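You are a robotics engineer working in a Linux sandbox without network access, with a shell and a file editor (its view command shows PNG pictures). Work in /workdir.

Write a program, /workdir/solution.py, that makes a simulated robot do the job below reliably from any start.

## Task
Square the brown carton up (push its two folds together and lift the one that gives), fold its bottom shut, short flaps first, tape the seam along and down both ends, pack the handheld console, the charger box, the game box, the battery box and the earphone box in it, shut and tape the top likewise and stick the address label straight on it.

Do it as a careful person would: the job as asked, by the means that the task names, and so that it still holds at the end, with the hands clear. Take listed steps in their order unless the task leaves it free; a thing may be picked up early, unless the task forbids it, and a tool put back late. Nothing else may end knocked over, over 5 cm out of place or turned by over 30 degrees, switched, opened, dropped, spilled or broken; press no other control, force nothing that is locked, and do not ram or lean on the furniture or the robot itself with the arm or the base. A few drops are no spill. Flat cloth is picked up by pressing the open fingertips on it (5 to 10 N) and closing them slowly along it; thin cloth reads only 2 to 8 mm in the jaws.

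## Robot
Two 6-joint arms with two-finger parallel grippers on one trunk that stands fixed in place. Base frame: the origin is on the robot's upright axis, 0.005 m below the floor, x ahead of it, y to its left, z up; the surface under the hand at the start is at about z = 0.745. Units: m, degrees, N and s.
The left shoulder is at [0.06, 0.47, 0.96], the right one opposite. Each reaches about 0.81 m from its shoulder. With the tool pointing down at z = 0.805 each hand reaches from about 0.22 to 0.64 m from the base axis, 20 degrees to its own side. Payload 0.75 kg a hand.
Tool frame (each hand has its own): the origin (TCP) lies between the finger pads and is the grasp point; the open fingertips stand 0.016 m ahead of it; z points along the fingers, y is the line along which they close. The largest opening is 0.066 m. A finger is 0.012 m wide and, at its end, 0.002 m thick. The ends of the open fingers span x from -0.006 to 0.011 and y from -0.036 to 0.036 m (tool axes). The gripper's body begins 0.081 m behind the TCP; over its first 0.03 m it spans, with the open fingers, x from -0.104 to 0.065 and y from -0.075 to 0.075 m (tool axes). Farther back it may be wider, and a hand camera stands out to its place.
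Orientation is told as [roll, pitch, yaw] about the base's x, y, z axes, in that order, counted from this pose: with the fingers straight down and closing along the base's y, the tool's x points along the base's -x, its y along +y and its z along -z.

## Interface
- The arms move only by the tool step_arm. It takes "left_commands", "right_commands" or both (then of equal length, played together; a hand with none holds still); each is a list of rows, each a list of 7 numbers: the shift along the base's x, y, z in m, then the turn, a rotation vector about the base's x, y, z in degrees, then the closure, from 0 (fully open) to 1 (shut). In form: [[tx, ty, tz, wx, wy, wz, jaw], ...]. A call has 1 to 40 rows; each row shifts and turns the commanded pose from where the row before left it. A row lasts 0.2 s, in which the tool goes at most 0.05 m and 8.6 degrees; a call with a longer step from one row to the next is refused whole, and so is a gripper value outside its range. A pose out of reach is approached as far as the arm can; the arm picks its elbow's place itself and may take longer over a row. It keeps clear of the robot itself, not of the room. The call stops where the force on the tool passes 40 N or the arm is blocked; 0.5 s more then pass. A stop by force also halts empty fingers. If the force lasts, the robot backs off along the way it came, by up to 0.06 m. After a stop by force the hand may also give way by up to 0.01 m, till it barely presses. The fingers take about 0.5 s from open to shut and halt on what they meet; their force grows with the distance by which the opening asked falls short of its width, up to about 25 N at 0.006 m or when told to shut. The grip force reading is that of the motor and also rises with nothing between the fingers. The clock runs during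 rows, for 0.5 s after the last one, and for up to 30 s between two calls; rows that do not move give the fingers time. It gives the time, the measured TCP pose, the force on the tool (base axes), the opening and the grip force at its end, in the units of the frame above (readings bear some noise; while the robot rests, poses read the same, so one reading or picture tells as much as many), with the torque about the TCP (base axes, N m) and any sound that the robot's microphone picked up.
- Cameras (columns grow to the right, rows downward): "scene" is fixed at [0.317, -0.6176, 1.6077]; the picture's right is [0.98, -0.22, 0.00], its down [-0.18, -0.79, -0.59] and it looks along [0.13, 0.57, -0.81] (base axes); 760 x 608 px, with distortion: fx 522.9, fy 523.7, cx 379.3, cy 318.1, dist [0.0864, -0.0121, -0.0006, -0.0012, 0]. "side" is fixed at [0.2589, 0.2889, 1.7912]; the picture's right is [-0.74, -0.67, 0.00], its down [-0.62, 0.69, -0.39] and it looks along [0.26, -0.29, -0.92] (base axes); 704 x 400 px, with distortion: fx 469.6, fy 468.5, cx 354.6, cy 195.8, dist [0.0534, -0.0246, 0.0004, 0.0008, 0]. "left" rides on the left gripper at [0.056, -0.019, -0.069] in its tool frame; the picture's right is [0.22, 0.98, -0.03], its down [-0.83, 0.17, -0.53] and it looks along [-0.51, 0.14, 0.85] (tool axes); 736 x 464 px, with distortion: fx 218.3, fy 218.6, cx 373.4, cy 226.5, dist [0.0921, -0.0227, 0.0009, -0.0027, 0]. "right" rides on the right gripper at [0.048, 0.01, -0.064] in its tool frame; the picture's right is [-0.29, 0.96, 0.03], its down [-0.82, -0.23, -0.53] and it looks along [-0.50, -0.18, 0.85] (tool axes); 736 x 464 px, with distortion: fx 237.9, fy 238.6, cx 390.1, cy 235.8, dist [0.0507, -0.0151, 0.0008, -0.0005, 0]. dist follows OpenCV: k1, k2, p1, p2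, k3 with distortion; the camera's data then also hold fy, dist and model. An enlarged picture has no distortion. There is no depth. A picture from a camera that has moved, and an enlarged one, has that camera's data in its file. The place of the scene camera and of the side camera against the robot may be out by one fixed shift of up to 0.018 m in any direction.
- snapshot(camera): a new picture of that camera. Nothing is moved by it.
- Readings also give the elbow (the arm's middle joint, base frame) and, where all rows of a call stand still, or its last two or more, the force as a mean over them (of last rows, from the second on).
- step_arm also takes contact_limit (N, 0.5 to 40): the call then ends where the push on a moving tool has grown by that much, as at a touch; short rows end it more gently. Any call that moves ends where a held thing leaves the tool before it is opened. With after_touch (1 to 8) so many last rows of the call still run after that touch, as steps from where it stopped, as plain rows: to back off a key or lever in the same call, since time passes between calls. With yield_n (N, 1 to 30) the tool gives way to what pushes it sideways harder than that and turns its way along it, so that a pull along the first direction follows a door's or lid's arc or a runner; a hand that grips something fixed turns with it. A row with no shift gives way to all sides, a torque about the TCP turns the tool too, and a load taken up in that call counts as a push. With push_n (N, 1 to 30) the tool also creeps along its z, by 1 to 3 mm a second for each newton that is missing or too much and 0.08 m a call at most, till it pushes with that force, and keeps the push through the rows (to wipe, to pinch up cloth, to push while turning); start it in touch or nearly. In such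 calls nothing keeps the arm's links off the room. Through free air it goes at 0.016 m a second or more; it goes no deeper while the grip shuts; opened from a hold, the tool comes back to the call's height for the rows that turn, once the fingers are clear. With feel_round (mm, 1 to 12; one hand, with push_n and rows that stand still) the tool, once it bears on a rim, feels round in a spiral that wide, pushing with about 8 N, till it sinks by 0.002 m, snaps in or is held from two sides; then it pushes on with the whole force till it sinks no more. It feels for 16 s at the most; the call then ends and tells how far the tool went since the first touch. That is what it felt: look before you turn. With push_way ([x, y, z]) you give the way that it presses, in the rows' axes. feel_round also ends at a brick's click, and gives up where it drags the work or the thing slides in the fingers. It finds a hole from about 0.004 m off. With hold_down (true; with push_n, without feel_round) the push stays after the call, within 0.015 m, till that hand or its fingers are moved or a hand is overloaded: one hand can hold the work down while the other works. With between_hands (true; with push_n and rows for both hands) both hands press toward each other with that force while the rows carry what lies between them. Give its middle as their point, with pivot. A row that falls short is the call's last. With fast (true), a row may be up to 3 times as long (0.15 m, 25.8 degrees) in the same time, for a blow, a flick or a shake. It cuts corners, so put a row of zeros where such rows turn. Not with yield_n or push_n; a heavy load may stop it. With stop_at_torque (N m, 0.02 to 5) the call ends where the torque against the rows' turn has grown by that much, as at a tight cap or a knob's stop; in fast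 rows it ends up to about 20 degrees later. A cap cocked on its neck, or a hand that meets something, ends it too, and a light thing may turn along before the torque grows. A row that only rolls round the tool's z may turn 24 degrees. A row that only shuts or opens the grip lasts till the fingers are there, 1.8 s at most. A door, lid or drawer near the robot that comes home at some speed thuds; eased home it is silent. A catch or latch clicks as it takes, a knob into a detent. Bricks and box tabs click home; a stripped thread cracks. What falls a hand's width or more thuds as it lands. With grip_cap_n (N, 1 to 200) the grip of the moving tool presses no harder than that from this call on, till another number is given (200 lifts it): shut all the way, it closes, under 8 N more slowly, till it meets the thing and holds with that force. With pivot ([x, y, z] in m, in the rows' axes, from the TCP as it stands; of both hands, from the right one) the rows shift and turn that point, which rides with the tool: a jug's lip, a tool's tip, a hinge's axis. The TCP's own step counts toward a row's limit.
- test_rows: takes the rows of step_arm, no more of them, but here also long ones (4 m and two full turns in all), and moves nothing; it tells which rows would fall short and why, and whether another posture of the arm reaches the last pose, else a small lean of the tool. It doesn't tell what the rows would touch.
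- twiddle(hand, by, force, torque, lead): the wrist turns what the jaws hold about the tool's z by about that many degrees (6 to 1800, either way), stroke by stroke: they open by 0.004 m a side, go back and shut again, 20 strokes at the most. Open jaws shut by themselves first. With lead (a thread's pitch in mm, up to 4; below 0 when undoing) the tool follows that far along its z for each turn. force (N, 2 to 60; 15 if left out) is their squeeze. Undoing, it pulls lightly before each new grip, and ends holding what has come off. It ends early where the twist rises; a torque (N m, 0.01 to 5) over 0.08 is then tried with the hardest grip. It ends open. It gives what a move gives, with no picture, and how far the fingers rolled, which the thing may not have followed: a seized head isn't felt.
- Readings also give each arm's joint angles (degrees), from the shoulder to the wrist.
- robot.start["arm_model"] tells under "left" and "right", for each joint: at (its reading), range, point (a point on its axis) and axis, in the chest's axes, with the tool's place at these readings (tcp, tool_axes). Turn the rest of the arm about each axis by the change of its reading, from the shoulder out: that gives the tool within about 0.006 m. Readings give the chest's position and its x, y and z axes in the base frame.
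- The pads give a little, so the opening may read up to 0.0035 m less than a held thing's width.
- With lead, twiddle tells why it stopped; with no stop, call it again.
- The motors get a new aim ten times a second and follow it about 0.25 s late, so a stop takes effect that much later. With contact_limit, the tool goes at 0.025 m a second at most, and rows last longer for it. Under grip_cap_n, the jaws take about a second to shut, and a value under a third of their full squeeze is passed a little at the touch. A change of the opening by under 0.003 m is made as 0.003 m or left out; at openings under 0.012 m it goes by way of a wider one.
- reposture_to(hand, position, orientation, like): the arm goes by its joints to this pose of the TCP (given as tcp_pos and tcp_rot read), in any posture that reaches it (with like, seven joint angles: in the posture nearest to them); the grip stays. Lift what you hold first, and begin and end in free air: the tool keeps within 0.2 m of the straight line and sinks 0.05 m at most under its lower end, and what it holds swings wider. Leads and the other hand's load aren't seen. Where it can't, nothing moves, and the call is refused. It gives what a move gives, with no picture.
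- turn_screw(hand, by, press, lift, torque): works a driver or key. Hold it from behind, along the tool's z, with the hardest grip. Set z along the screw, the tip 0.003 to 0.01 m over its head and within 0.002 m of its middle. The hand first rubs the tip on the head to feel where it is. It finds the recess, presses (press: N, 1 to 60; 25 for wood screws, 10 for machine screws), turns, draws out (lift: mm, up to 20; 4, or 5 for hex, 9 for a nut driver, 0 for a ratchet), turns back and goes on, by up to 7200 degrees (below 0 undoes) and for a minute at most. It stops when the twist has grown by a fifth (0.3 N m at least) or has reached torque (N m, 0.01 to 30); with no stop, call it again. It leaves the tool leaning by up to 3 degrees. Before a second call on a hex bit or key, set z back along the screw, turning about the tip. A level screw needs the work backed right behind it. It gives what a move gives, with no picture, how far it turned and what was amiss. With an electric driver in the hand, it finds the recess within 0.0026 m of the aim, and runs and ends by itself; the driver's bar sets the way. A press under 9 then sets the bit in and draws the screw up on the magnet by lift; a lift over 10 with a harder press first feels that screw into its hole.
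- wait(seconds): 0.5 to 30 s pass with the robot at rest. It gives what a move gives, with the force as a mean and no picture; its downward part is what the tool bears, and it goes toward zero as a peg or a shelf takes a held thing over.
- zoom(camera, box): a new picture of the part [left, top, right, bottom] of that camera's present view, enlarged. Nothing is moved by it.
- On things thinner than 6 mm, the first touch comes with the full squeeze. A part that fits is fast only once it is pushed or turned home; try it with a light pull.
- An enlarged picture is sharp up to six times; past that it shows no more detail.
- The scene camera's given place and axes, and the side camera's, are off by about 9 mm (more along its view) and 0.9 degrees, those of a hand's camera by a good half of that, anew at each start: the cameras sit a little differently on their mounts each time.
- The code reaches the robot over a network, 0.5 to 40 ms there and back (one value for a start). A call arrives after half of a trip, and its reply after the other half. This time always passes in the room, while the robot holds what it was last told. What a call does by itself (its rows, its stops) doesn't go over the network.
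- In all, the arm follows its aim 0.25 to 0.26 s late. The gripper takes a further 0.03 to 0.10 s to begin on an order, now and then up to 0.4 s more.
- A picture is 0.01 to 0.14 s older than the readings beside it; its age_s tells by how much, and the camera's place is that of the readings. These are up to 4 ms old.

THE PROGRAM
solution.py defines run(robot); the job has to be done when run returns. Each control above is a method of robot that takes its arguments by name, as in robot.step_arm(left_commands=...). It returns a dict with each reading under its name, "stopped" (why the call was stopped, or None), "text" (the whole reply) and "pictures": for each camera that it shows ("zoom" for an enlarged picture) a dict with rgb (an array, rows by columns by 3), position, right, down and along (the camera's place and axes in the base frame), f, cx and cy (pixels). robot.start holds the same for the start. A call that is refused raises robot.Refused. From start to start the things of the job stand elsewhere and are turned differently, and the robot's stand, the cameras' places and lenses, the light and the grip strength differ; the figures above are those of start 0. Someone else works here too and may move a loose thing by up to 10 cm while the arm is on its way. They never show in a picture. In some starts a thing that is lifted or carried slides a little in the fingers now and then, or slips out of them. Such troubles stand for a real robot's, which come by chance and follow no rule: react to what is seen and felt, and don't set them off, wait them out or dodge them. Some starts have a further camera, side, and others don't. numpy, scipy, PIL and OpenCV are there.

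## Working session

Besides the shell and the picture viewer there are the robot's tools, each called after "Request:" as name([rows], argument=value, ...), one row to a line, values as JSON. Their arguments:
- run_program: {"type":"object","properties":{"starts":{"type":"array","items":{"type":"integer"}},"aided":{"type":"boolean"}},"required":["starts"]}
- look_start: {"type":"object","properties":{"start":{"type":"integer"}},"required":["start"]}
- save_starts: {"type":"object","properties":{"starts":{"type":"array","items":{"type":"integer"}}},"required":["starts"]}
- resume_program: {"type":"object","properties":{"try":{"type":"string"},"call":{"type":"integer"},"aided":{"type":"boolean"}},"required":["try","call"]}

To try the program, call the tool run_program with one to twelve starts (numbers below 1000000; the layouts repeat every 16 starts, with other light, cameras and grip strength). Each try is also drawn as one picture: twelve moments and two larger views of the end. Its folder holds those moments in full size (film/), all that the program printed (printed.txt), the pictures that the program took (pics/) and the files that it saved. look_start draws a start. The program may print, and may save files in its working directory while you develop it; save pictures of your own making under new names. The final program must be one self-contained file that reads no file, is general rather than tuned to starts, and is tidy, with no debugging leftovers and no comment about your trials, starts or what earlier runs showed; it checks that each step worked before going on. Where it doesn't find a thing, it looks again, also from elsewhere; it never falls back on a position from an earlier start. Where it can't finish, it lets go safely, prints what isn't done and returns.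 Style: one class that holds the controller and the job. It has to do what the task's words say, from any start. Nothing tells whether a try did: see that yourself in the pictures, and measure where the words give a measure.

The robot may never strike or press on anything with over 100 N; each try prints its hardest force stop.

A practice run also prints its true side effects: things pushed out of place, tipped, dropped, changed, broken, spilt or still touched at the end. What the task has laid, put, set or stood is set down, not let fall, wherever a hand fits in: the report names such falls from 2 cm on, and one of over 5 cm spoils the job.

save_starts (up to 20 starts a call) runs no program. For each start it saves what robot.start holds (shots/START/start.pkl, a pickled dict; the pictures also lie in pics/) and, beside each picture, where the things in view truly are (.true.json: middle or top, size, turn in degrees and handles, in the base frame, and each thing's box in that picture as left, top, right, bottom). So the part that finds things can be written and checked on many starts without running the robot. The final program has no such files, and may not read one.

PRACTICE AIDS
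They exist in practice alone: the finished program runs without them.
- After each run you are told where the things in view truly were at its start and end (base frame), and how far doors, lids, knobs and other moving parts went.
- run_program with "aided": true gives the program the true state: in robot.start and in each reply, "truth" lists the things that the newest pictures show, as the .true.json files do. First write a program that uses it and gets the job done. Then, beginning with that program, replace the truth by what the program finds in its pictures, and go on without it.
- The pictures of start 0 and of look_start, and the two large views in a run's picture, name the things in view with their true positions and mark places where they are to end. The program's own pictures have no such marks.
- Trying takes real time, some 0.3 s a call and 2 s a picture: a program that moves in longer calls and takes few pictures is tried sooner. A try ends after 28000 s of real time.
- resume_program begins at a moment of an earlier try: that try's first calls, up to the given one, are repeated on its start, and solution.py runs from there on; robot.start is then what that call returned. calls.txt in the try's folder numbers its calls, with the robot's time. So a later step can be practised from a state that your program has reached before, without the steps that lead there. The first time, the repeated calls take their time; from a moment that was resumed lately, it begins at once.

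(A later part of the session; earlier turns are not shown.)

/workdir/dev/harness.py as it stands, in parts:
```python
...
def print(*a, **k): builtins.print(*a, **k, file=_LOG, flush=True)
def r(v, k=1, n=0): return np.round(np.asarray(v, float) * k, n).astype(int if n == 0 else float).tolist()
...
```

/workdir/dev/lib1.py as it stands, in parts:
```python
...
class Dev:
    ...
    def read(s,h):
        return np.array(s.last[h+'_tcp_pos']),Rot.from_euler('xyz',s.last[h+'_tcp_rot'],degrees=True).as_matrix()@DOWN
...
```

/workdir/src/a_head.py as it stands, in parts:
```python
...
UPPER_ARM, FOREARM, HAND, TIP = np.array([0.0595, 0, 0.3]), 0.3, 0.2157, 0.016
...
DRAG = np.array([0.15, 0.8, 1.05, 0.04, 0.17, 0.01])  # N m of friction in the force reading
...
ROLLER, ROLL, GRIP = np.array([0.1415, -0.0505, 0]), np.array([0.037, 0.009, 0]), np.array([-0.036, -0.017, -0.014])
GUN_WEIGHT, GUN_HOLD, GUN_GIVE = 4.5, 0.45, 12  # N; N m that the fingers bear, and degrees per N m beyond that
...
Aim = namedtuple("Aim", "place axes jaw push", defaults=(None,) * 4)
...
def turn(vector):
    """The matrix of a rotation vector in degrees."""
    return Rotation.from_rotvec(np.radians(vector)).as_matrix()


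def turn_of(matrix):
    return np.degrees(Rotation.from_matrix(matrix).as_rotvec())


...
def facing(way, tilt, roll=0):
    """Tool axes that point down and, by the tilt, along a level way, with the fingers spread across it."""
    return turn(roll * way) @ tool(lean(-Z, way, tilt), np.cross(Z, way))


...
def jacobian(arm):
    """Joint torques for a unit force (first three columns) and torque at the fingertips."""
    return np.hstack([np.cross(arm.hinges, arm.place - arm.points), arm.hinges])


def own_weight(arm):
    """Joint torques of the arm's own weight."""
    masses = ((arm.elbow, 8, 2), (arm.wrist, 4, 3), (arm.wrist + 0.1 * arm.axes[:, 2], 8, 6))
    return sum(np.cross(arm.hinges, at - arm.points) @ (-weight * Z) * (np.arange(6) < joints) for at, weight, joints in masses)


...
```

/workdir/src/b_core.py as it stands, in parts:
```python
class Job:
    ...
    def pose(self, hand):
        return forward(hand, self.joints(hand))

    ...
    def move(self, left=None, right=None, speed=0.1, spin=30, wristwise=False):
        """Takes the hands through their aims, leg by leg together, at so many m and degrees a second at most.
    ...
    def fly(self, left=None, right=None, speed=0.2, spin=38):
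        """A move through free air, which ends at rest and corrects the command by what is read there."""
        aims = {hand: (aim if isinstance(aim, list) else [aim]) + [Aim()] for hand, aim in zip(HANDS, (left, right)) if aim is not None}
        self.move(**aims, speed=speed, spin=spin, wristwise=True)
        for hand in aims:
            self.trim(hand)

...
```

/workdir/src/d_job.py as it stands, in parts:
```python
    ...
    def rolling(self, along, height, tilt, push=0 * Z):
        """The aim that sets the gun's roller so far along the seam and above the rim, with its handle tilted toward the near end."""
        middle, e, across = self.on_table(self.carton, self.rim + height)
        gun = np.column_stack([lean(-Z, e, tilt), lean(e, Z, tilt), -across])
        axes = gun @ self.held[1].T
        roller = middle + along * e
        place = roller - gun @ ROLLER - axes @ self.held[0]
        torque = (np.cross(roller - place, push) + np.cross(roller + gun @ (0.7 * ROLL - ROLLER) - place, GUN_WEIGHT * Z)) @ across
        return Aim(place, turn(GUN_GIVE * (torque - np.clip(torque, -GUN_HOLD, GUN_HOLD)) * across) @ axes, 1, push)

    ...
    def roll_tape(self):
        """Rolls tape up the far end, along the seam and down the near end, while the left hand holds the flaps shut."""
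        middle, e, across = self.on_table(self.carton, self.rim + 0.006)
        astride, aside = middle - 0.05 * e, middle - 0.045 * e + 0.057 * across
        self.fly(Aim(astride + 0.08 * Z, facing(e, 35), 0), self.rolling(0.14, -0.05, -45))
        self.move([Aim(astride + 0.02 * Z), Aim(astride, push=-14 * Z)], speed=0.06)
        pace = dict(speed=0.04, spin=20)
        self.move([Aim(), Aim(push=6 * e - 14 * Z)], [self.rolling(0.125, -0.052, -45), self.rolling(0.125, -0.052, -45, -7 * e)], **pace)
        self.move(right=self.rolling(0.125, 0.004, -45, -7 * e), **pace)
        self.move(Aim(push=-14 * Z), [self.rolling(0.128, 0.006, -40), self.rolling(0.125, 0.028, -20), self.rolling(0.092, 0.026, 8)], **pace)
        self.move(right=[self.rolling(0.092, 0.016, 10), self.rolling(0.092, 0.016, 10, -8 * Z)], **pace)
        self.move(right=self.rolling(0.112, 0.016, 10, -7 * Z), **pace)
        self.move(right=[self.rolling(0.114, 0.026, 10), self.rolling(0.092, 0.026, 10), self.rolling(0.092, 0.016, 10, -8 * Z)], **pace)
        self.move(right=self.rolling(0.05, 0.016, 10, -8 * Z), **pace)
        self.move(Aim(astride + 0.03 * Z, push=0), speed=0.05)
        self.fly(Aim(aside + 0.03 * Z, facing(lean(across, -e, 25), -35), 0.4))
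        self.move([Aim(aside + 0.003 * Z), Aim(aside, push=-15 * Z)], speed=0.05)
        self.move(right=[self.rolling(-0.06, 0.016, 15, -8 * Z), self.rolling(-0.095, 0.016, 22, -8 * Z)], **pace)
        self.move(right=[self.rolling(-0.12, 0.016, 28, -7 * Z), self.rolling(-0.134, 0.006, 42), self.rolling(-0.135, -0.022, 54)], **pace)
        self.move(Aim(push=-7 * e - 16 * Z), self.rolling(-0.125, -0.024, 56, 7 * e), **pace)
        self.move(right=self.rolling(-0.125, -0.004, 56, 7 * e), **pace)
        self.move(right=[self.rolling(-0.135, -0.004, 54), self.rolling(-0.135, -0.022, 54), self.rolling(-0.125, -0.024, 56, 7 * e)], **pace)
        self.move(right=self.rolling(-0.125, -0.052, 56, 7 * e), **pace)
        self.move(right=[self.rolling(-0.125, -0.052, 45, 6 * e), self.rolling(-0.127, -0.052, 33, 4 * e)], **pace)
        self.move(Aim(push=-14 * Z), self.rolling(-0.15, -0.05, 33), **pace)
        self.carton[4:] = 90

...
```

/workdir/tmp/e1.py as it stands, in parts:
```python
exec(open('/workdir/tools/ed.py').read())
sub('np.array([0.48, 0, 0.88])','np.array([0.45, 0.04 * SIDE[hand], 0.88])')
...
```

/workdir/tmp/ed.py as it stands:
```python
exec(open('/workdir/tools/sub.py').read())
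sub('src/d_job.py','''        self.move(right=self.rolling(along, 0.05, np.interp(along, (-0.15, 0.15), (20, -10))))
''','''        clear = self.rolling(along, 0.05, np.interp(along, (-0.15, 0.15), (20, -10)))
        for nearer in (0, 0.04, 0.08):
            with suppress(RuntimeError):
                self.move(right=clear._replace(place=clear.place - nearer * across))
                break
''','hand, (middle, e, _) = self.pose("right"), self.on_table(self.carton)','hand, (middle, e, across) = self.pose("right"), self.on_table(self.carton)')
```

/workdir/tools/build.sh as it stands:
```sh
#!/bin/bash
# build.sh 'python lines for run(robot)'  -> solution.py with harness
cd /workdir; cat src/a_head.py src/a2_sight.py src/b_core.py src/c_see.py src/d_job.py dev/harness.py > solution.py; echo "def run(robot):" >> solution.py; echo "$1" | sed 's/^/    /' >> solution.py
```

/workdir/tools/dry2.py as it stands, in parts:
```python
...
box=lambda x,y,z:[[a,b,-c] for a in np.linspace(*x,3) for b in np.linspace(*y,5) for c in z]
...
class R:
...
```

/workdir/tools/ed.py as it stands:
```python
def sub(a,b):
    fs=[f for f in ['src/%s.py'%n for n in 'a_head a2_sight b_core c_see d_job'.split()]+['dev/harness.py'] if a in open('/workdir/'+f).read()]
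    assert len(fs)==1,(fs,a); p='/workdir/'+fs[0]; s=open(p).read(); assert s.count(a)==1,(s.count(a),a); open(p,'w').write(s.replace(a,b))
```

```bash
cd /workdir && cat dev/harness.py; cat tools/res.sh tools/dd.sh tools/brief.sh
```

```text
# ======================= development harness (not part of the final program)
import sys, pickle, time, builtins, traceback, os
np.set_printoptions(precision=3, suppress=True, linewidth=220)
_LOG = open('log.txt', 'w')
def print(*a, **k): builtins.print(*a, **k, file=_LOG, flush=True)
def r(v, k=1, n=0): return np.round(np.asarray(v, float) * k, n).astype(int if n == 0 else float).tolist()
SHORTN = lambda n: n[13:].replace(' bottom flap', 'B').replace(' top flap', 'T').replace(' wall', 'W')

class Dev(Job):
    verbose = False
    def __init__(s, robot, resume=None):
        if resume:
            s.__dict__.update(pickle.load(open('/workdir/runs/%s.pkl' % resume, 'rb'))); s.robot = robot; s.now = robot.start; s.T = {}; s.__dict__.setdefault('gun_shift', np.zeros(3))
        else:
            s.n = 0; s.T = {}; s.ever = {}; s.stage = 'start'; s.nl = 0; s.note(robot.start); Job.__init__(s, robot)
    def save(s, tag):
        pickle.dump({k: v for k, v in s.__dict__.items() if k not in ('robot', 'now', 'verbose', 'chunk', 'deep')}, open(tag + '.pkl', 'wb'))
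        print('== %s call %d t %.0f cpu %.0f' % (tag, s.n, s.now['time'], time.process_time()))
    def note(s, reply):
        for t in reply.get('truth') or []: s.T[t['name']] = s.ever[t['name']] = t
    def call(s, control, **kw):
        if control in ('step_arm',): s.T = {}
        k = len(s.sounds); reply = Job.call(s, control, **kw); s.n += 1; s.note(reply)
        extra = [l for l in reply['text'].split('\n') if not l.startswith(('time', 'left_', 'right_', 'chest', 'left joints', 'right joints', 'stops so', 'heard'))]
        if extra and control in ('step_arm', 'wait') and not DRY: reply.get('stopped') or print('  !!', s.n, extra)
        if set(s.sounds[k:]) - {'rip', 'snap'}: print('  heard', s.n, s.sounds[k:])
        if s.verbose and control == 'step_arm': s.show([h for h in HANDS if h + '_commands' in kw])
        return reply
    chunk = 0; deep = False
    def play(s, paths, *a, **k):
        if not s.chunk or DRY: return Job.play(s, paths, *a, **k)
        for i in range(0, max(map(len, paths.values())), s.chunk):
            Job.play(s, {h: p[i:i + s.chunk] or p[-1:] for h, p in paths.items()}, *a, **k)
    def show(s, hands=HANDS):
        o = []
        for h in hands:
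            a, g = s.pose(h), forward(h, s.goal[h])
            o += [h[0], r(a.place, 1e3), 'err', r(a.place - g.place, 1e3), 'F', r(s.force(h)), 'w%.1f/%d' % (1e3 * s.width(h), s.now[h + '_finger_force']), 'q3', r(s.goal[h][2])]
            if s.deep and h == 'right':
                c = s.command[h]; o += ['\n      q', r(s.joints(h)), 'cmd-q', r(inverse(h, c[0] + TIP * c[1][:, 2], c[1]) + s.offset[h] - s.joints(h), 1, 1), 'tau', r(jacobian(a) @ np.r_[s.now[h + '_wrist_force'], s.now[h + '_moment']], -1, 1), 'own', r(own_weight(a)[1:5], -1, 1)]
        print('  ', s.n, *o, s.state())
    def state(s):
        o = ' '.join(sorted('%s=%d' % (SHORTN(n), t['now']) for n, t in s.T.items() if 'now' in t and abs(t['now']) > .9))
        c = s.T.get('brown carton')
        return o + (' C%s %d/%d' % (r(c['centre'], 1e3), c['yaw'], c['tilt']) if c else '')
    def adjust(s, shots):
        c = Job.adjust(s, shots); print('adjust', *c.values())
        pickle.dump([(c, dict(p, rgb=cv2.imencode('.png', p['rgb'])[1]), g) for c, p, g in shots], open('shots.pkl', 'wb')); return c
    def look(s, at, half, *a, **k):
        if DRY: return []
        s.looking = True; views = Job.look(s, at, half, *a, **k); s.looking = False; s.keep(views, at=at, half=half); return views
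    looking = False
    def eye_view(s, hand):
        if DRY: return s.view(*s.first['scene'])
        v = Job.eye_view(s, hand)
        if not s.looking: s.keep([v])
        return v
    def keep(s, views, **k):
        s.nl += 1
        if DRY: return
        state = {n: getattr(s, n) for n in ('table', 'sleeve', 'carton', 'rim', 'gun', 'held', 'label', 'subject') if hasattr(s, n)}
        pickle.dump(dict(k, views=[tuple(v._replace(rgb=cv2.imencode('.png', v.rgb)[1])) for v in views], truth=dict(s.T), ever=dict(s.ever), q={h: s.joints(h) for h in HANDS},
                         width={h: s.width(h) for h in HANDS}, stage=s.stage, state=state), open('look_%03d_%s.pkl' % (s.nl, s.stage), 'wb'))
    def peek(s, at=None, half=.2, cameras=('scene',)):
        for c in cameras: s.shoot(c, *(() if c in HANDS else (s.on_table(s.carton, s.rim)[0] if at is None else at, half)))
    # ---- truth
    def true_sleeve(s):
        c = s.T.get('brown carton'); w = [180 - t['now'] if 'back' in n else t['now'] for n, t in s.T.items() if n.endswith(' wall')]
        if not w: return None
        if c: return np.array([*c['centre'][:2], c['yaw'], w[0]])
        for n, k in (('left', -.11), ('right', .11), ('back', 0)):
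            t = s.T.get('brown carton %s wall' % n)
            if t:
                yaw = wrap(heading(t['axis']), 180) - 90; u = level(yaw)[0]
                return np.array([*(t['centre'] - u * (k + (.15 if n == 'back' else .075) * np.cos(np.radians(w[0]))))[:2], yaw, w[0]])
    def true_carton(s):
        part = 'bottom' if s.rim > .14 else 'top'; F = {n: s.T.get('brown carton %s %s flap' % (n, part)) for n in ('left', 'right', 'back', 'front')}
        out = s.carton.copy(); g = s.on_table(out)[0]; ys = {0: [], 90: []}; cs = []
        for n, t in F.items():
            if t: k = 90 * (n in ('left', 'right')); ys[k].append(out[2] + wrap(heading(t['axis']) - k - out[2], 180))
        if not (ys[0] or ys[90]): return None
        out[2] = np.mean(ys[0] or ys[90]); out[3] = np.mean(ys[90] or ys[0]) - out[2]; e, l = level(out[2])[0], level(out[2] + out[3])[1]
        for n, t in F.items():
            if t:
                short = n in ('left', 'right'); w = e if short else l; sg = np.sign((t['pivot'] - g) @ w)
                cs.append(t['pivot'] - sg * w * (LONG if short else SHORT) / 2); out[(4 + (sg > 0)) if short else (6 + (sg < 0))] = t['now']
        out[:2] = np.mean(cs, 0)[:2]; return out

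_fit = fit; SCORES = []
def fit(views, shape, guess, spread):
    if DRY: return np.array(guess, float), 1
    o = _fit(views, shape, guess, spread); SCORES.append(round(float(o[1]), 2)); return o
_tc = tape_contrast; CONTRAST = []
def tape_contrast(*a):
    CONTRAST.append(_tc(*a)); return CONTRAST[-1]
def scores():
    o = SCORES[:]; SCORES.clear(); return o

class Aided(Dev):
    """truth is used for the log only (and for dry runs)"""
    def survey(s):
        if not DRY: Job.survey(s)
    def spot(s, n, dy=0):
        t = s.T.get(n) or DRY and s.ever.get(n); return np.array([*t['centre'][:2], t['yaw'] + dy, t['centre'][2]]) if t else None
    def tell(s, what, got, true, k):
        print('  %s %s' % (what, r(got, k)), '' if true is None else 'err %s' % r(got - true, k), scores(), '#%d' % s.nl)
    def find(s, what, *a, **k):
        s.subject = what; return Job.find(s, what, *a, **k)
    def find_things(s):
        if DRY:
            s.label = s.spot('address label', 90); a, b = level(s.label[2]); s.gun = s.label + np.r_[.059 * a + .118 * b, 0]
            if s.true_sleeve() is not None: s.sleeve = s.true_sleeve()
        Job.find_things(s)
        if DRY: s.wall = np.array([.6, .64 + .006 * s.label[2], s.label[2], 0]); s.boards = [s.label + np.r_[.065 * a + .058 * b, 0] - [0, 0, 90, 0]] + [s.spot(n) for n in s.ever if n == 'black job board']
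        t = s.ever.get('address label'); print('  wall', r(s.wall, K4), 'boards', r(s.boards, K4), 'table', r(s.table, 1e3, 1), t and r(t['centre'][2] - .083, 1e3, 1))
    def roomiest(s):
        o = Job.roomiest(s); print('  room', r(o, K4[:3])); return o
    def withdraw(s):
        print('  MISHAP', s.n, sys.exc_info()[1]); s.show(); s.peek(at=(s.pose('left').place + s.pose('right').place) / 2, half=.3, cameras=s.fixed); Job.withdraw(s)
    def see_label_at(s, *a):
        s.subject = 'hanging'; o = Job.see_label_at(s, *a); t = s.spot('address label', 90)
        print('  hanging', None if o is None else r(o, K4[:3], 1), None if t is None else r(t[:3] - s.label_spot(), K4[:3]), scores(), '#%d' % s.nl); return o
    def clasp(s, hand, what, width, *a):
        if DRY: s.expect = width
        Job.clasp(s, hand, what, width, *a); print('  clasp', what, r([width, s.width(hand)], 1e3, 1))
    def release(s, hand):
        Job.release(s, hand); s.expect = 0
    def see_rest(s):
        if DRY:
            next(s.looks(s.on_table(ABREAST, .09)[0], .2, BOTH_EYES)); s.upright = not s.upright; s.rim = LOW if s.taped[TALL] else TALL; s.carton = np.r_[ABREAST, np.zeros(5)]; return
        s.subject = 'rest'; Job.see_rest(s); s.tell(*(('stands', s.carton, s.true_carton(), K8) if s.upright else ('lies', s.sleeve, s.true_sleeve(), K8[:4])))
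    def see_tape(s):
        CONTRAST.clear(); Job.see_tape(s); print('  tape', s.taped[s.rim], *[''.join('%x' % min(15, int(c * 10)) if c == c else '.' for c in cs) for cs in CONTRAST], '#%d' % s.nl)
        if DRY: s.taped[s.rim] = True
    def stow(s, name):
        Job.stow(s, name)
        if DRY: s.packed[name] = s.items[name]
    def see_packing(s):
        old = dict(s.packed)
        if DRY: s.keepitems, s.items = s.items, {}
        Job.see_packing(s); m, e, l = s.on_table(s.carton)
        print('  inside', *['%s%s/%d' % (n[:3], r(np.array([e, l, Z]) @ (s.ever[n]['centre'] - m), 1e3), s.ever[n]['tilt']) for n in s.packed if n not in old])
    def see_sleeve(s, *a, **k):
        Job.see_sleeve(s, *a, **k); s.tell('sleeve t%.1f' % (1e3 * s.table), s.sleeve, s.true_sleeve(), K8[:4])
    def see_carton(s, *a, **k):
        Job.see_carton(s, *a, **k); s.tell('carton', s.carton, None if DRY else s.true_carton(), K8)
    def see_gun(s, *a, **k):
        Job.see_gun(s, *a, **k); s.tell('gun', s.gun, s.spot('red tape gun'), K4)
    def see_label(s, *a, **k):
        Job.see_label(s, *a, **k); s.tell('label', s.label, s.spot('address label', 90), K4)
    def item_error(s, n, it):
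        t = s.spot(n); return None if t is None else r([*(it[:2] - t[:2]), wrap(it[2] - t[2], 90 if 'ear' in n else 180), s.table + it[4] + size_of(n, it)[2] / 2 - t[3]], K4)
    def see_items(s, *a):
        s.subject = 'items'
        if DRY:
            old = s.__dict__.get('keepitems', {}); T = lambda n, t: np.array([*t['centre'][:2], t['yaw'], t['size'][0] / ITEMS[n][0][0], .008])
            for t in SWEEPS[0]: s.fly(s.vantage('left', np.array([.2 + .3 * t[0], .21 + .5 * t[1], 1.13]), np.r_[t, .76]))
            s.items = {n: old.get(n, T(n, s.ever[n])) for n in ITEMS if n not in s.packed}; return
        Job.see_items(s, *a); print('  items', *['%s%s' % (n[:3], s.item_error(n, it)) for n, it in s.items.items()], scores(), '#%d' % s.nl)
    def fit_item(s, views, name, spot, spread):
        o = Job.fit_item(s, views, name, spot, spread)
        if spread[2] < 90: print('  item', name, r(o[0], [1e3, 1e3, 1, 100, 1e3]), s.item_error(name, o[0]), scores())
        return o
    def drag(s, name, spot):
        print('  drag', name, s.items[name][:3], spot); Job.drag(s, name, spot); s.items[name][:3] = spot
    def true_held(s):
        g = s.T.get('red tape gun')
        if not g or DRY: return None
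        p, R = s.pose('right')[:2]; G = (g['centre'] - p) @ R; H = (g['handles'][0] - p) @ R; A = s.held[1]
        return G, Rotation.align_vectors([H - G], [A @ [-.094, -.0172, 0]])[0].as_matrix() @ A
    def see_gun_in_hand(s):
        s.subject = 'held'; old = s.held; Job.see_gun_in_hand(s); D = lambda t, u: t and (r((t[0] - u[0]) @ u[1], 1e3), r(turn_of(t[1] @ u[1].T) @ u[1], 1, 1))
        print('  held', D(s.held, old), 'true-seen', D(s.true_held(), s.held), scores())
    def state(s):
        o = Dev.state(s)
        if 'label' in s.stage: t = s.T.get('address label'); return t and '%s %s %s %s' % (t['centre'], t['yaw'], t['tilt'], t['foot_top_z'])
        if s.load['right'] > 3 and s.true_held():
            G, A = s.true_held(); p, R = s.pose('right')[:2]; c = s.true_carton(); m, e, l = s.on_table(s.carton if c is None else c, s.rim)
            o = 'roller %s slip %s box %s' % (r(np.array([e, l, Z]) @ (p + R @ (G + A @ ROLLER) - m), 1e3), r(turn_of(A @ s.held[1].T) @ s.held[1]), None if c is None else r(c * [1e3, 1e3, 1, 1, 1, 1, 1, 1]))
        return o

def drive(s, stages, first=None, last=None, verbose=()):
    names = [n for n, _ in stages]
    try:
        for n, f in stages[names.index(first) if first else 0: names.index(last) + 1 if last else None]:
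            s.stage = n; s.verbose = n in verbose and not DRY; s.save(n); f()
        s.save('end')
    except Exception: print('\n'.join(l[:200] for l in traceback.format_exc().split('\n')[3:] if l[:3] != '   ')); s.show()

def chain(s):
    return list(zip('survey table open square stand short1 slide1 long1 tape1 flip splay items pack short2 slide3 long2 tape2 label tidy'.split(), [f for _, f in s.steps()]))
K4 = np.array([1e3, 1e3, 1, 1e3]); K8 = np.array([1e3, 1e3, 1, 1, 1, 1, 1, 1])
DRY = bool(os.environ.get('DRY')); QUICK = False
#!/bin/bash
# res.sh RUN STAGE [LAST] : build for resuming; prints call number
cd /workdir; L=None; [ -n "$3" ] && L="'$3'"; tools/build.sh "s=Aided(robot,'$1/$2'); s.chunk=${CHUNK:-0}; ${PRE:-pass}; drive(s,chain(s),'$2',$L,[n for n,_ in chain(s)])"; grep "== $2 " runs/$1/log.txt
#!/bin/bash
# dd.sh 'stage regex' starts... : dry runs, chosen stages only
cd /workdir; P=$1; shift; tools/build.sh "s=Aided(robot); drive(s,chain(s),None,None,[n for n,_ in chain(s)][2:])"
for s in "$@"; do T=${T:-11.2} python3 tools/dry2.py $s | grep -E "^($P|!!|.*Error)" | sed -E 's/ gap=[0-9@]*//; s/[0-9]+f:lfingC[09]@[279]%//g; s/ +/ /g' | grep -Ev "^[a-z0-9]+ ?$" | sed "s/^/$s: /" | cut -c1-220; done
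#!/bin/bash
# brief.sh N : mishaps and the log's end for the N newest runs
cd /workdir; date; for R in $(ls -d runs/* | sort | tail -$1); do echo "#### $R $(grep '^==' $R/log.txt | tail -1 | cut -d' ' -f2,4) label $(grep hanging $R/log.txt | tail -1 | tr -d ' ' | cut -c8-) drags $(grep -c ' drag ' $R/log.txt) tapes $(grep -c '^  tape ' $R/log.txt)"; awk '/^==/{s=$2} /MISHAP|!!|heard|NOTE|Error/{print s,$0}' $R/log.txt | sed 's/  */ /g; s/the arms were stopped: stopped //; s/the force on the tool passed its limit//; s/(the readings.*//' | cut -c1-${3:-170} | head -${4:-8}; done
```

```bash
cd /workdir; for f in runs/0[789]*/log.txt; do o=$(grep '^  tape ' $f | awk '{printf "%s:%s/%s ", substr($2,1,1), substr($4,16,3), substr($3,19,3)}'); [ -n "$o" ] && echo "$(dirname $f | cut -c6-) $o"; done
```

```text
084_start0 F:000/009 F:100/008 F:000/008 
084_start13 F:000/000 F:000/000 F:000/000 
084_start2 F:223/cba F:223/bbb F:223/bbb 
084_start6 T:345/dcc 
087_start12 T:78a/ca9 T:bbb/766 
087_start13 T:.9a/fed T:.a9/fed 
087_start4 T:566/cbb T:655/bb9 
087_start6 T:.78/edd T:977/cca 
087_start7 T:789/edc T:99a/dca 
089_start0 F:.../000 F:.../010 F:.../000 
089_start17 T:567/dcc T:687/dcc 
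089_start18 T:.45/ccb T:.55/ba9 
089_start3 T:445/cbb T:555/987 
089_start8 T:.46/aaa T:.55/da9 
089_start9 T:445/988 T:666/865 
095_start0 T:.../a88 T:.../765 
095_start10 F:000/cba F:000/bba F:000/cba 
095_start11 T:.35/998 T:.66/876 
095_start14 F:770/bbb F:780/baa F:680/bba 
095_start15 F:00a/fdd F:70a/edd F:70a/fdd 
095_start3 T:445/ccb T:655/a97 
```

```bash
cd /workdir && sed -n 1,75p src/a_head.py | cut -c1-220; grep -n "def gun_body" -A14 src/*.py | cut -c1-240
```

```text
"""Erects, packs, tapes and labels a carton with two soft-jointed arms.

Places are in the base frame (m) and angles in degrees. A hand's place is the
point midway between its fingertips.
"""
from collections import namedtuple
from contextlib import suppress
from functools import partial

import cv2
import numpy as np
from scipy import sparse
from scipy.optimize import least_squares
from scipy.sparse.csgraph import connected_components
from scipy.spatial.transform import Rotation

X, Y, Z = np.eye(3)
HANDS = ("left", "right")
SIDE = {"left": 1, "right": -1}

# The arms: links, joint ranges, and how the soft joints trail their command.
SHOULDER = {hand: np.array([0.06, 0.47 * SIDE[hand], 0.96]) for hand in HANDS}
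UPPER_ARM, FOREARM, HAND, TIP = np.array([0.0595, 0, 0.3]), 0.3, 0.2157, 0.016
MIRROR = {"left": np.array([-1, 1, 1, -1, 1, -1]), "right": np.ones(6)}
LOWEST = np.array([-170, -100, 22, -172, 10, -173])
HIGHEST = np.array([170, 68, 172, 172, 123, 173])
GIVE = np.array([0.35, 0.216, 0.25, 0.65, 0.4, 3.0])  # degrees per N m
SAG = np.array([0, 0.21, 0.11, 0.48, 0.25, 0])  # degrees per N m of the arm's own weight
STICTION = np.array([0.15, 0.6, 0.42, 0.16, 0.22, 0.2])  # degrees
DRAG = np.array([0.15, 0.8, 1.05, 0.04, 0.17, 0.01])  # N m of friction in the force reading
PLAY = np.array([1.5, 0.3, 0.3, 3, 3, 3])  # degrees by which a joint may be off its reading
DOWN = np.diag([-1.0, 1, -1])

# Postures (right arm; mirrored for the left) from which the hand cameras see the leaflet and the table.
SURVEY = [(75, -10, 110, -45, 65, 40), (60, 5, 135, -115, 40, 105), (80, 10, 135, -80, 85, 20), (40, 20, 100, -80, 40, -40),
          (80, -5, 120, -85, 60, -130), (0, -25, 140, 45, 25, -150), (-15, 0, 110, 70, 60, -110), (-10, 15, 60, 30, 95, -125),
          (20, 25, 95, 95, 30, -60), (-15, -30, 130, 65, 95, -5), (20, 20, 80, 70, 45, 75), (-5, -25, 135, 105, 45, 125)]

# The carton: its walls and flaps, and the spot (x, y, heading of the seam) where both hands reach it best.
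LONG, SHORT, DEEP, FLAP = 0.224, 0.153, 0.101, 0.075
TALL, LOW = 0.175, 0.104  # the height of its rim when it stands on open flaps, and on shut ones
ABREAST = (0.425, 0.055, -90)

# The tape gun in its own axes: toward the roller, toward the roll's side, and up as it lies.
ROLLER, ROLL, GRIP = np.array([0.1415, -0.0505, 0]), np.array([0.037, 0.009, 0]), np.array([-0.036, -0.017, -0.014])
GUN_WEIGHT, GUN_HOLD, GUN_GIVE = 4.5, 0.45, 12  # N; N m that the fingers bear, and degrees per N m beyond that

BOARD, LABEL = (0.24, 0.34), (0.114, 0.076)

# What is packed: usual size, hue, and berth along and across the seam. Those that share a berth are stacked.
ITEMS = {"handheld console": ((0.121, 0.053, 0.0195), 180, (-0.069, 0)), "charger box": ((0.065, 0.048, 0.034), 220, (0, -0.034)),
         "game box": ((0.07, 0.052, 0.018), 3, (0.069, 0.018)), "battery box": ((0.06, 0.04, 0.02), 47, (0, 0.036)),
         "earphone box": ((0.052, 0.052, 0.026), 130, (0, 0.036))}
SCREEN = (0.485, 0.79, 1)  # the console's screen, as shares of its size

# Fitting shapes to pictures: the contrast of a faint edge, and for each round the blur (mm), the step (mm) and the tries kept.
FAINT, BLURS = 0.2, (7, 3, 1)
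ROUNDS = [(7, 8, 40), (7, 6, 30), (7, 5, 30), (3, 4, 20), (3, 3, 12), (3, 3, 8), (3, 2, 6), (1, 2, 4), (1, 1, 2), (1, 1, 1), (1, 0.5, 1), (1, 0.5, 1)]

# Where the hands look from at the carton, and at the gun and the label; and the places at which the left one looks for items.
BOTH_EYES, LEFT_EYE, RIGHT_EYE = {"left": (0.3, 0.28, 1.13), "right": (0.3, -0.22, 1.13)}, {"left": (0.36, 0.42, 1.13)}, {"right": (0.29, -0.31, 1.1)}
SWEEPS = [((0.52, 0.32), (0.52, 0.5)), ((0.36, 0.5), (0.34, 0.2), (0.6, 0.16)), ((0.68, 0.4), (0.3, 0), (0.6, -0.08))]

Aim = namedtuple("Aim", "place axes jaw push", defaults=(None,) * 4)
Arm = namedtuple("Arm", "place axes elbow wrist points hinges")
View = namedtuple("View", "camera place axes focal centre lens rgb")


def unit(v):
    return np.asarray(v, float) / np.linalg.norm(v, axis=-1, keepdims=True)


def lean(a, b, degrees):
    """The direction a, leaned toward the perpendicular direction b."""
    angle = np.radians(degrees)[..., None]
src/a2_sight.py:130:def gun_body():
src/a2_sight.py-131-    """The gun's lines and plates in its own axes."""
src/a2_sight.py-132-    handle, hub = block((-0.153, -0.027, -0.015), (-0.024, -0.007, 0.015)), block(ROLL - 0.046, ROLL + [0.046, 0.046, 0.02])[:1]
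src/a2_sight.py-133-    roll, roller = circle(ROLL + 0.024 * Z, 0.054), circle(ROLLER + 0.026 * Z, 0.012, 10)
src/a2_sight.py-134-    tape = swept(np.array([[0.085, 0.0335, -0.024]]), np.array([0.131, -0.056, -0.024]), 0.048 * Z)
src/a2_sight.py-135-    lines = [edges_of(np.vstack([handle[:1], handle[:1] - 0.03 * Z, tape])[None])[0], roll, roll - 0.048 * Z, circle(ROLL + 0.024 * Z, 0.0375), roller, roller]
src/a2_sight.py-136-    return np.vstack(lines), np.vstack([handle, tape, hub, hub - 0.04 * Z, swept(roll[:, 0], roll[:, 1], -0.048 * Z)])
src/a2_sight.py-137-
src/a2_sight.py-138-
src/a2_sight.py-139-def feeder_body():
src/a2_sight.py-140-    """The lines and plates of the feeder with its label, in the label's axes."""
src/a2_sight.py-141-    label = block((-LABEL[0] / 2, -LABEL[1] / 2, 0), (LABEL[0] / 2, LABEL[1] / 2, 0))[:1]
src/a2_sight.py-142-    feeder = block((-0.026, -0.058, -0.075), (0.084, 0.058, -0.003))
src/a2_sight.py-143-    return edges_of(np.vstack([label, label, label, feeder[:1]])[None])[0], np.vstack([label, feeder])
src/a2_sight.py-144-
```

```bash
cd /workdir && cat > tools/far.py <<'EOF'
import sys,re,glob,numpy as np
for f in sorted(sum([glob.glob('/workdir/runs/%s/log.txt'%a) for a in sys.argv[1:]],[])):
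    L=open(f).read().split('\n'); n=0
    for i,l in enumerate(L):
        if l.startswith('  held'):
            t=next((x for x in L[i:] if x.startswith('  tape ')),None); o=[]
            for k in (1,3,4):
                x=L[i+k]; m=re.search(r' r \[.*?\] err (\[.*?\]) F (\[.*?\]) w(\S+) q3 (\d+) roller (\[.*?\]) slip (\[.*?\]) box (\[.*?\])',x)
                if m:
                    b=eval(m[7]); e=np.array([np.cos(np.radians(b[2])),np.sin(np.radians(b[2])),0])
                    o.append('F%4.1f e%4.1f w%s %s s%d'%(np.array(eval(m[2]))@e,np.array(eval(m[1]))@e,m[3],m[5].replace(' ',''),eval(m[6])[2]))
            n+=1
            if t and o and not (n>1 and 'False' in t): print(f.split('/')[3][:3],f.split('/')[3][9:].ljust(2),t.split()[3][15:18],'b%d'%b[2],*o,sep=' | ')
EOF
python3 tools/far.py '087*' '089*' '095*'
```

```text
087 | 12 | 78a | b-32 | F 1.7 e 0.5 w21.8/33 [141,1,-47] s0 | F 8.1 e 0.0 w22.1/32 [125,1,-51] s3 | F 8.4 e 0.8 w22.1/32 [125,1,2] s3
087 | 12 | bbb | b-33 | F 1.1 e 0.0 w21.8/32 [136,2,-52] s1 | F 9.2 e 0.3 w22.4/32 [126,3,-61] s5
087 | 13 | .9a | b-35 | F 0.8 e 1.4 w21.9/22 [142,3,-48] s0 | F 7.5 e-2.8 w22.4/21 [125,2,-53] s4 | F 5.2 e-4.4 w22.8/22 [126,-2,-3] s6
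087 | 13 | .a9 | b-35 | F 1.4 e 0.0 w21.9/22 [142,0,-49] s0 | F 7.2 e-2.8 w22.4/21 [125,0,-52] s4
087 | 4  | 566 | b-38 | F 5.5 e-0.6 w21.8/26 [142,-1,-47] s0 | F 7.2 e-1.6 w22.4/25 [127,-2,-51] s4 | F 7.2 e-3.6 w22.8/25 [126,-6,2] s6
087 | 4  | 655 | b-38 | F 0.0 e 0.2 w21.8/26 [145,2,-49] s1 | F 7.4 e-2.6 w22.1/25 [127,1,-49] s4
087 | 6  | .78 | b-33 | F 0.0 e-0.5 w21.8/32 [140,0,-52] s1 | F 8.0 e 0.0 w21.9/33 [126,-1,-57] s4 | F 6.7 e-0.5 w22.1/33 [125,0,-5] s5
087 | 6  | 977 | b-35 | F 0.0 e 0.8 w21.8/32 [137,5,-54] s0 | F 9.4 e 0.6 w22.4/33 [126,5,-60] s4
087 | 7  | 789 | b-38 | F 1.6 e 0.6 w21.7/30 [141,0,-53] s1 | F 7.2 e 0.8 w22.1/29 [126,-2,-55] s3 | F 6.4 e-0.6 w22.4/30 [126,-2,-6] s5
087 | 7  | 99a | b-39 | F 0.8 e 0.6 w21.7/29 [140,1,-52] s0 | F 7.8 e 0.0 w22.1/30 [126,3,-56] s4
089 | 17 | 567 | b-38 | F 0.8 e 2.2 w21.8/32 [142,2,-53] s0 | F 9.2 e 0.0 w21.8/32 [125,-1,-55] s2 | F 6.6 e-2.0 w22.1/33 [126,-1,-3] s4
089 | 17 | 687 | b-38 | F 2.2 e 1.4 w21.8/33 [142,2,-51] s0 | F 9.4 e 0.0 w22.0/32 [125,3,-54] s3
089 | 18 | .45 | b-38 | F 0.8 e-0.8 w21.8/33 [140,-2,-51] s0 | F 9.7 e 0.0 w21.8/33 [125,-2,-54] s3 | F 7.2 e-1.6 w21.8/33 [126,-1,-2] s4
089 | 18 | .55 | b-40 | F 3.1 e 0.8 w21.8/32 [141,-1,-51] s1 | F 7.9 e-0.8 w21.8/33 [125,0,-54] s4
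089 | 3  | 445 | b-36 | F 1.0 e 2.0 w21.6/27 [143,1,-49] s1 | F 9.4 e-0.6 w22.2/27 [126,-1,-53] s4 | F 7.4 e-2.0 w22.4/28 [126,-2,-1] s5
089 | 3  | 555 | b-39 | F 2.2 e 0.6 w21.6/28 [142,0,-51] s1 | F 8.0 e 0.0 w22.2/27 [126,0,-53] s4
089 | 8  | .46 | b-33 | F-0.8 e 0.0 w21.7/32 [141,4,-55] s0 | F 7.8 e 0.0 w22.0/32 [127,1,-59] s3 | F 7.5 e 0.0 w22.0/32 [126,3,-7] s3
089 | 8  | .55 | b-35 | F-0.6 e 0.8 w21.7/33 [140,4,-53] s-1 | F 7.8 e 1.1 w22.0/33 [126,3,-55] s2
089 | 9  | 445 | b-37 | F 0.8 e 2.6 w21.7/24 [144,1,-52] s-1 | F 6.6 e-1.2 w22.2/23 [127,-1,-56] s3 | F 7.2 e-3.6 w22.5/23 [127,-2,-5] s5
089 | 9  | 666 | b-38 | F 0.8 e-0.8 w21.7/24 [140,-1,-50] s0 | F 8.0 e-0.4 w22.2/24 [126,1,-53] s3 | F 3.8 e-6.2 w22.2/24 [118,-2,5] s3
095 | 0  | ... | b-39 | F 0.0 e-0.1 w21.7/25 [134,3,-42] s-3 | F12.6 e 3.6 w22.2/25 [125,7,-46] s1 | F 5.6 e-0.9 w23.0/25 [126,-1,-2] s5
095 | 0  | ... | b-39 | F 0.8 e 2.2 w21.7/24 [140,4,-41] s-1 | F 8.6 e 0.8 w22.5/25 [126,3,-47] s3 | F 2.2 e-11.7 w22.5/25 [108,-1,15] s3
095 | 10 | 000 | b-37 | F 0.8 e 0.0 w21.8/20 [142,-5,-50] s0 | F 4.2 e-2.0 w22.9/20 [125,-2,-53] s4 | F 4.4 e-3.4 w23.1/20 [125,-5,-4] s6
095 | 11 | .35 | b-35 | F 4.1 e 2.2 w21.8/32 [144,1,-53] s1 | F 8.0 e 0.0 w21.9/33 [126,0,-53] s3 | F 4.7 e-5.6 w21.9/33 [118,-1,9] s4
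095 | 11 | .66 | b-36 | F 0.2 e 1.2 w21.8/33 [141,-1,-48] s-1 | F 8.2 e 0.8 w21.8/33 [127,1,-49] s3 | F 1.6 e-10.1 w21.9/32 [109,-1,14] s2
095 | 14 | 770 | b-38 | F-0.2 e 0.0 w21.9/20 [136,2,-57] s0 | F 5.4 e-2.2 w23.6/21 [126,3,-68] s7 | F 4.4 e-5.0 w23.8/21 [126,-4,-16] s9
095 | 15 | 00a | b-31 | F 1.7 e 0.3 w21.8/22 [141,3,-51] s0 | F 7.0 e-2.7 w22.7/22 [126,0,-59] s5 | F 5.3 e-5.0 w23.2/23 [127,-1,-7] s7
095 | 3  | 445 | b-37 | F 1.6 e 2.0 w21.6/27 [142,-2,-50] s1 | F 8.0 e 0.0 w22.4/27 [127,1,-54] s4 | F12.4 e-2.8 w22.8/27 [127,0,-1] s6
095 | 3  | 655 | b-38 | F 2.4 e 1.2 w21.6/27 [141,-4,-50] s0 | F 8.0 e-0.6 w22.4/28 [126,-1,-54] s4 | F 3.9 e-10.9 w21.8/27 [106,0,18] s2
```

```bash
cd /workdir && cp -r src tmp/src_095 && python3 - <<'EOF'
exec(open('tools/ed.py').read())
sub("""        self.fly(Aim(astride + 0.08 * Z, facing(e, 35), 0), self.rolling(0.14, -0.05, -45))""",
    """        self.fly(Aim(astride + 0.08 * Z, facing(e, 35), 0), self.rolling(0.14, -0.01, -45))""")
sub("""        self.move([Aim(), Aim(push=6 * e - 14 * Z)], [self.rolling(0.125, -0.052, -45), self.rolling(0.125, -0.052, -45, -7 * e)], **pace)
        self.move(right=self.rolling(0.125, 0.004, -45, -7 * e), **pace)
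""","""        self.move([Aim(), Aim(push=6 * e - 14 * Z)], [self.rolling(0.127, -0.016, -58), self.rolling(0.125, -0.016, -58, -7 * e)], **pace)
        self.move(right=self.rolling(0.125, -0.05, -58, -7 * e), **pace)
        self.move(right=[self.rolling(0.125, -0.05, -45, -6 * e), self.rolling(0.125, 0.004, -45, -6 * e)], **pace)
""")
sub("""        return Aim(place, turn(GUN_GIVE * (torque - np.clip(torque, -GUN_HOLD, GUN_HOLD)) * across) @ axes, 1, push)""",
"""        lever = torque / max(18, self.now["right_finger_force"])
        return Aim(place, turn(GUN_GIVE * (lever - np.clip(lever, -GUN_HOLD, GUN_HOLD)) * across) @ axes, 1, push)""")
sub("""GUN_WEIGHT, GUN_HOLD, GUN_GIVE = 4.5, 0.45, 12  # N; N m that the fingers bear, and degrees per N m beyond that""",
"""GUN_WEIGHT, GUN_HOLD, GUN_GIVE = 4.5, 0.0167, 325  # N; the torque per squeeze that the fingers bear (m), and degrees per m beyond that""")
h=open('dev/harness.py').read()
h=h.replace("""            o = 'roller %s slip %s box %s' % (r(np.array([e, l, Z]) @ (p + R @ (G + A @ ROLLER) - m), 1e3), r(turn_of(A @ s.held[1].T) @ s.held[1]), None if c is None else r(c * [1e3, 1e3, 1, 1, 1, 1, 1, 1]))""",
"""            a = s.pose('right'); J = jacobian(a); W = lambda at, f: J @ np.r_[f, np.cross(at - p, f)]; ro = p + R @ (G + A @ ROLLER); fr = DRAG + [0, .085 * abs(own_weight(a)[1]), 0, 0, 0, 0]
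            tau = W(p - TIP * R[:, 2], s.now['right_wrist_force']) + J[:, 3:] @ s.now['right_moment'] + s.way['right'] * fr + W(p + R @ (G + A @ (.7 * ROLL)), GUN_WEIGHT * Z)
            k = 1 / (.5 * fr + .04); fc = np.linalg.lstsq(np.array([W(ro, f) * k for f in (e, l, Z)]).T, tau * k, rcond=None)[0]
            o = 'Fc %s roller %s slip %s box %s' % (r(fc, 1, 1), r(np.array([e, l, Z]) @ (ro - m), 1e3), r(turn_of(A @ s.held[1].T) @ s.held[1]), None if c is None else r(c * [1e3, 1e3, 1, 1, 1, 1, 1, 1]))""")
open('dev/harness.py','w').write(h)
EOF
cat > tools/tp.sh <<'EOF'
#!/bin/bash
# tp.sh RUN : compact roller log of the first taping
cd /workdir; awk '/^  held/{f=1} f&&/Fc|MISHAP|  tape /{print} /^  tape /{exit}' runs/$1/log.txt | grep -E ' r \[|tape|MISHAP' | sed -E 's/ l \[[^r]*err \[[^r]* r / r /; s/ r \[[-0-9, ]*\]//; s/ box.*//; s/, /,/g; s/ +/ /g; s/ F \[[-0-9,]*\]//' | head -${2:-40}
EOF
chmod +x tools/tp.sh; grep -n "finger_force" tools/dry2.py | cut -c1-200; tools/dd.sh 'tape' 10 15 4 3; tools/res.sh 095_start10 tape1 tape1
```

```text
10: tape1 rq5=15@87
10: tape2 rq5=15@237 rlim=9@227 rz=23@242
15: tape1 rq5=18@87
15: tape2 rq5=16@221 rlim=9@215 rz=29@230
4: tape1 rq5=20@74 rlim=6@57
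4: tape2 rq5=17@237 rlim=8@220 rz=34@242
3: tape1 rq5=20@79 rz=47@97
3: tape2 233:rbodyF11@100% 234:rbodyF11@6% 264:rbodyF11@100% 265:rbodyF11@8% rq5=17@251 rz=5@265
== tape1 call 151 t 247 cpu 29
```

Request:
resume_program(try="095_start10", call=151, aided=true)

```text
start 10: the program ran to its end; ended at 373 s after 67 calls; force stops 0; side effects: none; picture: runs/096_start10/film.png
truly, at the start (base frame, m): handheld console middle [0.703, 0.54, 0.754], turned -83.0 degrees; brown carton inside top [0.438, 0.246, 0.815], turned -99.0 degrees; charger box middle [0.607, 0.56, 0.762], turned -162.0 degrees; game box middle [0.619, 0.462, 0.754], turned -46.0 degrees; battery box middle [0.524, 0.571, 0.755], turned 179.0 degrees; earphone box middle [0.496, 0.478, 0.758], turned 45.0 degrees; address label middle [0.409, -0.38, 0.82], turned -86.0 degrees; brown carton back bottom flap middle [0.372, 0.105, 0.748], turned to 0.0 degrees (shut 90.0, open 0.0); brown carton back wall middle [0.46, 0.092, 0.748], turned to 178.0 degrees (shut 90.0, open 0.0); brown carton front bottom flap middle [0.394, 0.253, 0.738], turned to 0.0 degrees (shut 90.0, open 0.0); brown carton back top flap middle [0.548, 0.078, 0.748], turned to 0.0 degrees (shut 90.0, open 0.0); brown carton left bottom flap middle [0.403, 0.287, 0.745], turned to 0.0 degrees (shut 90.0, open 0.0); brown carton left wall middle [0.487, 0.275, 0.745], turned to 2.0 degrees (shut 90.0, open 0.0); black job board middle [0.587, 0.506, 0.741], turned 84.0 degrees; red tape gun middle [0.466, -0.253, 0.774], turned 14.0 degrees; brown carton front top flap middle [0.57, 0.227, 0.738], turned to 0.0 degrees (shut 90.0, open 0.0)
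truly, at the end (base frame, m): brown carton middle [0.345, -0.099, 0.863], turned -36.0 degrees; handheld console middle [0.703, 0.54, 0.754], turned -83.0 degrees; brown carton inside top [0.391, -0.037, 0.908], turned -36.0 degrees; charger box middle [0.607, 0.56, 0.762], turned -162.0 degrees; game box middle [0.619, 0.462, 0.754], turned -46.0 degrees; battery box middle [0.524, 0.571, 0.755], turned 179.0 degrees; earphone box middle [0.496, 0.478, 0.758], turned 45.0 degrees; address label middle [0.409, -0.381, 0.82], turned -86.0 degrees; brown carton right bottom flap middle [0.452, -0.081, 0.91], turned to 90.0 degrees (shut 90.0, open 0.0); brown carton right wall middle [0.482, -0.104, 0.863], turned to 88.6 degrees (shut 90.0, open 0.0); brown carton left bottom flap middle [0.332, 0.005, 0.91], turned to 90.0 degrees (shut 90.0, open 0.0); brown carton front bottom flap middle [0.368, -0.068, 0.914], turned to 90.2 degrees (shut 90.0, open 0.0); brown carton left wall middle [0.302, 0.029, 0.863], turned to 88.6 degrees (shut 90.0, open 0.0); brown carton back bottom flap middle [0.417, -0.008, 0.914], turned to 90.3 degrees (shut 90.0, open 0.0); brown carton right top flap middle [0.482, -0.104, 0.778], turned to 0.0 degrees (shut 90.0, open 0.0); red tape gun middle [0.472, -0.25, 0.774], turned 4.0 degrees
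truly, parts that move: brown carton back bottom flap turns from 90 (shut) to 0 (open) degrees: 0 at the start, -2.5 to 90.3 on the way, 90.3 at the end; brown carton back wall turns from 90 (shut) to 0 (open) degrees: 178 at the start, 45 to 178 on the way, 91.4 at the end; brown carton front bottom flap turns from 90 (shut) to 0 (open) degrees: 0 at the start, 0 to 90.3 on the way, 90.2 at the end; brown carton back top flap turns from 90 (shut) to 0 (open) degrees: 0 at the start, 0 to 1.5 on the way, 1.3 at the end; brown carton left bottom flap turns from 90 (shut) to 0 (open) degrees: 0 at the start, 0 to 141.2 on the way, 90 at the end; brown carton left wall turns from 90 (shut) to 0 (open) degrees: 2 at the start, 2 to 135 on the way, 88.6 at the end; brown carton front top flap turns from 90 (shut) to 0 (open) degrees: 0 at the start, 0 to 2.7 on the way, 1 at the end; brown carton left top flap turns from 90 (shut) to 0 (open) degrees: 0 at the start, 0 to 0 on the way, 0 at the end
```

```bash
cd /workdir && R=$(ls runs | sort | tail -1); echo $R; tools/tp.sh $R
```

```text
096_start10
 183 err [-1,-1,0] w21.8/20 q3 67 Fc [-5.5,-3.7,-2.0] roller [141,-1,-8] slip [0,1,-1]
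 185 err [1,1,1] w22.4/19 q3 64 Fc [1.4,-4.3,-0.4] roller [125,-2,-11] slip [0,0,3]
 186 err [0,1,3] w22.4/20 q3 65 Fc [9.2,1.1,2.1] roller [126,-3,-43] slip [0,0,3]
 187 err [-2,4,-2] w23.3/20 q3 68 Fc [3.4,-1.7,-1.8] roller [127,-5,-4] slip [0,0,7]
 188 err [1,1,2] w21.8/19 q3 92 Fc [1.4,3.6,2.8] roller [91,-1,28] slip [0,0,0]
 189 err [-1,1,1] w21.8/19 q3 95 Fc [0.8,3.8,8.9] roller [90,-1,17] slip [0,0,0]
 190 err [-3,2,0] w21.8/19 q3 93 Fc [-1.9,-2.2,3.7] roller [102,-4,17] slip [0,0,-1]
 191 err [2,1,1] w21.8/20 q3 95 Fc [1.0,5.2,12.0] roller [88,-4,16] slip [0,-1,-1]
 192 err [1,-3,1] w21.8/19 q3 96 Fc [2.1,3.1,9.8] roller [50,-6,17] slip [0,-1,-1]
 196 err [2,-2,1] w21.8/19 q3 90 Fc [2.4,-2.2,5.1] roller [-88,-1,16] slip [0,0,0]
 197 err [-1,1,1] w21.8/20 q3 76 Fc [5.0,-1.9,-3.4] roller [-140,0,-27] slip [0,0,-1]
 198 err [2,1,3] w25.3/20 q3 76 Fc [-6.6,2.1,2.5] roller [-129,-8,-30] slip [1,-4,-13]
 199 err [3,-1,-3] w26.0/20 q3 75 Fc [-2.3,-1.2,-3.2] roller [-131,-13,-19] slip [1,-5,-15]
 200 err [5,-1,1] w26.2/20 q3 76 Fc [-5.4,2.1,1.8] roller [-132,-13,-37] slip [1,-5,-15]
 201 err [3,-1,5] w26.2/20 q3 78 Fc [-6.6,1.9,3.9] roller [-130,-13,-58] slip [1,-5,-15]
 202 err [4,-1,5] w26.4/20 q3 89 Fc [-4.9,-1.1,8.9] roller [-145,-13,-57] slip [1,-5,-15]
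 203 err [-1,0,1] w25.1/19 q3 87 Fc [2.4,-0.9,-4.4] roller [-189,-6,-64] slip [0,-2,-12]
 204 err [-1,1,1] w23.8/20 q3 78 Fc [0.1,-1.0,-3.7] roller [-184,1,44] slip [0,0,-9]
 206 err [-2,0,1] w22.0/20 q3 98 Fc [-0.7,-0.5,3.4] roller [335,-81,-139] slip [-1,8,-2]
 tape True 8abcccdddddcccc...baa .........bccccc456... #23
```

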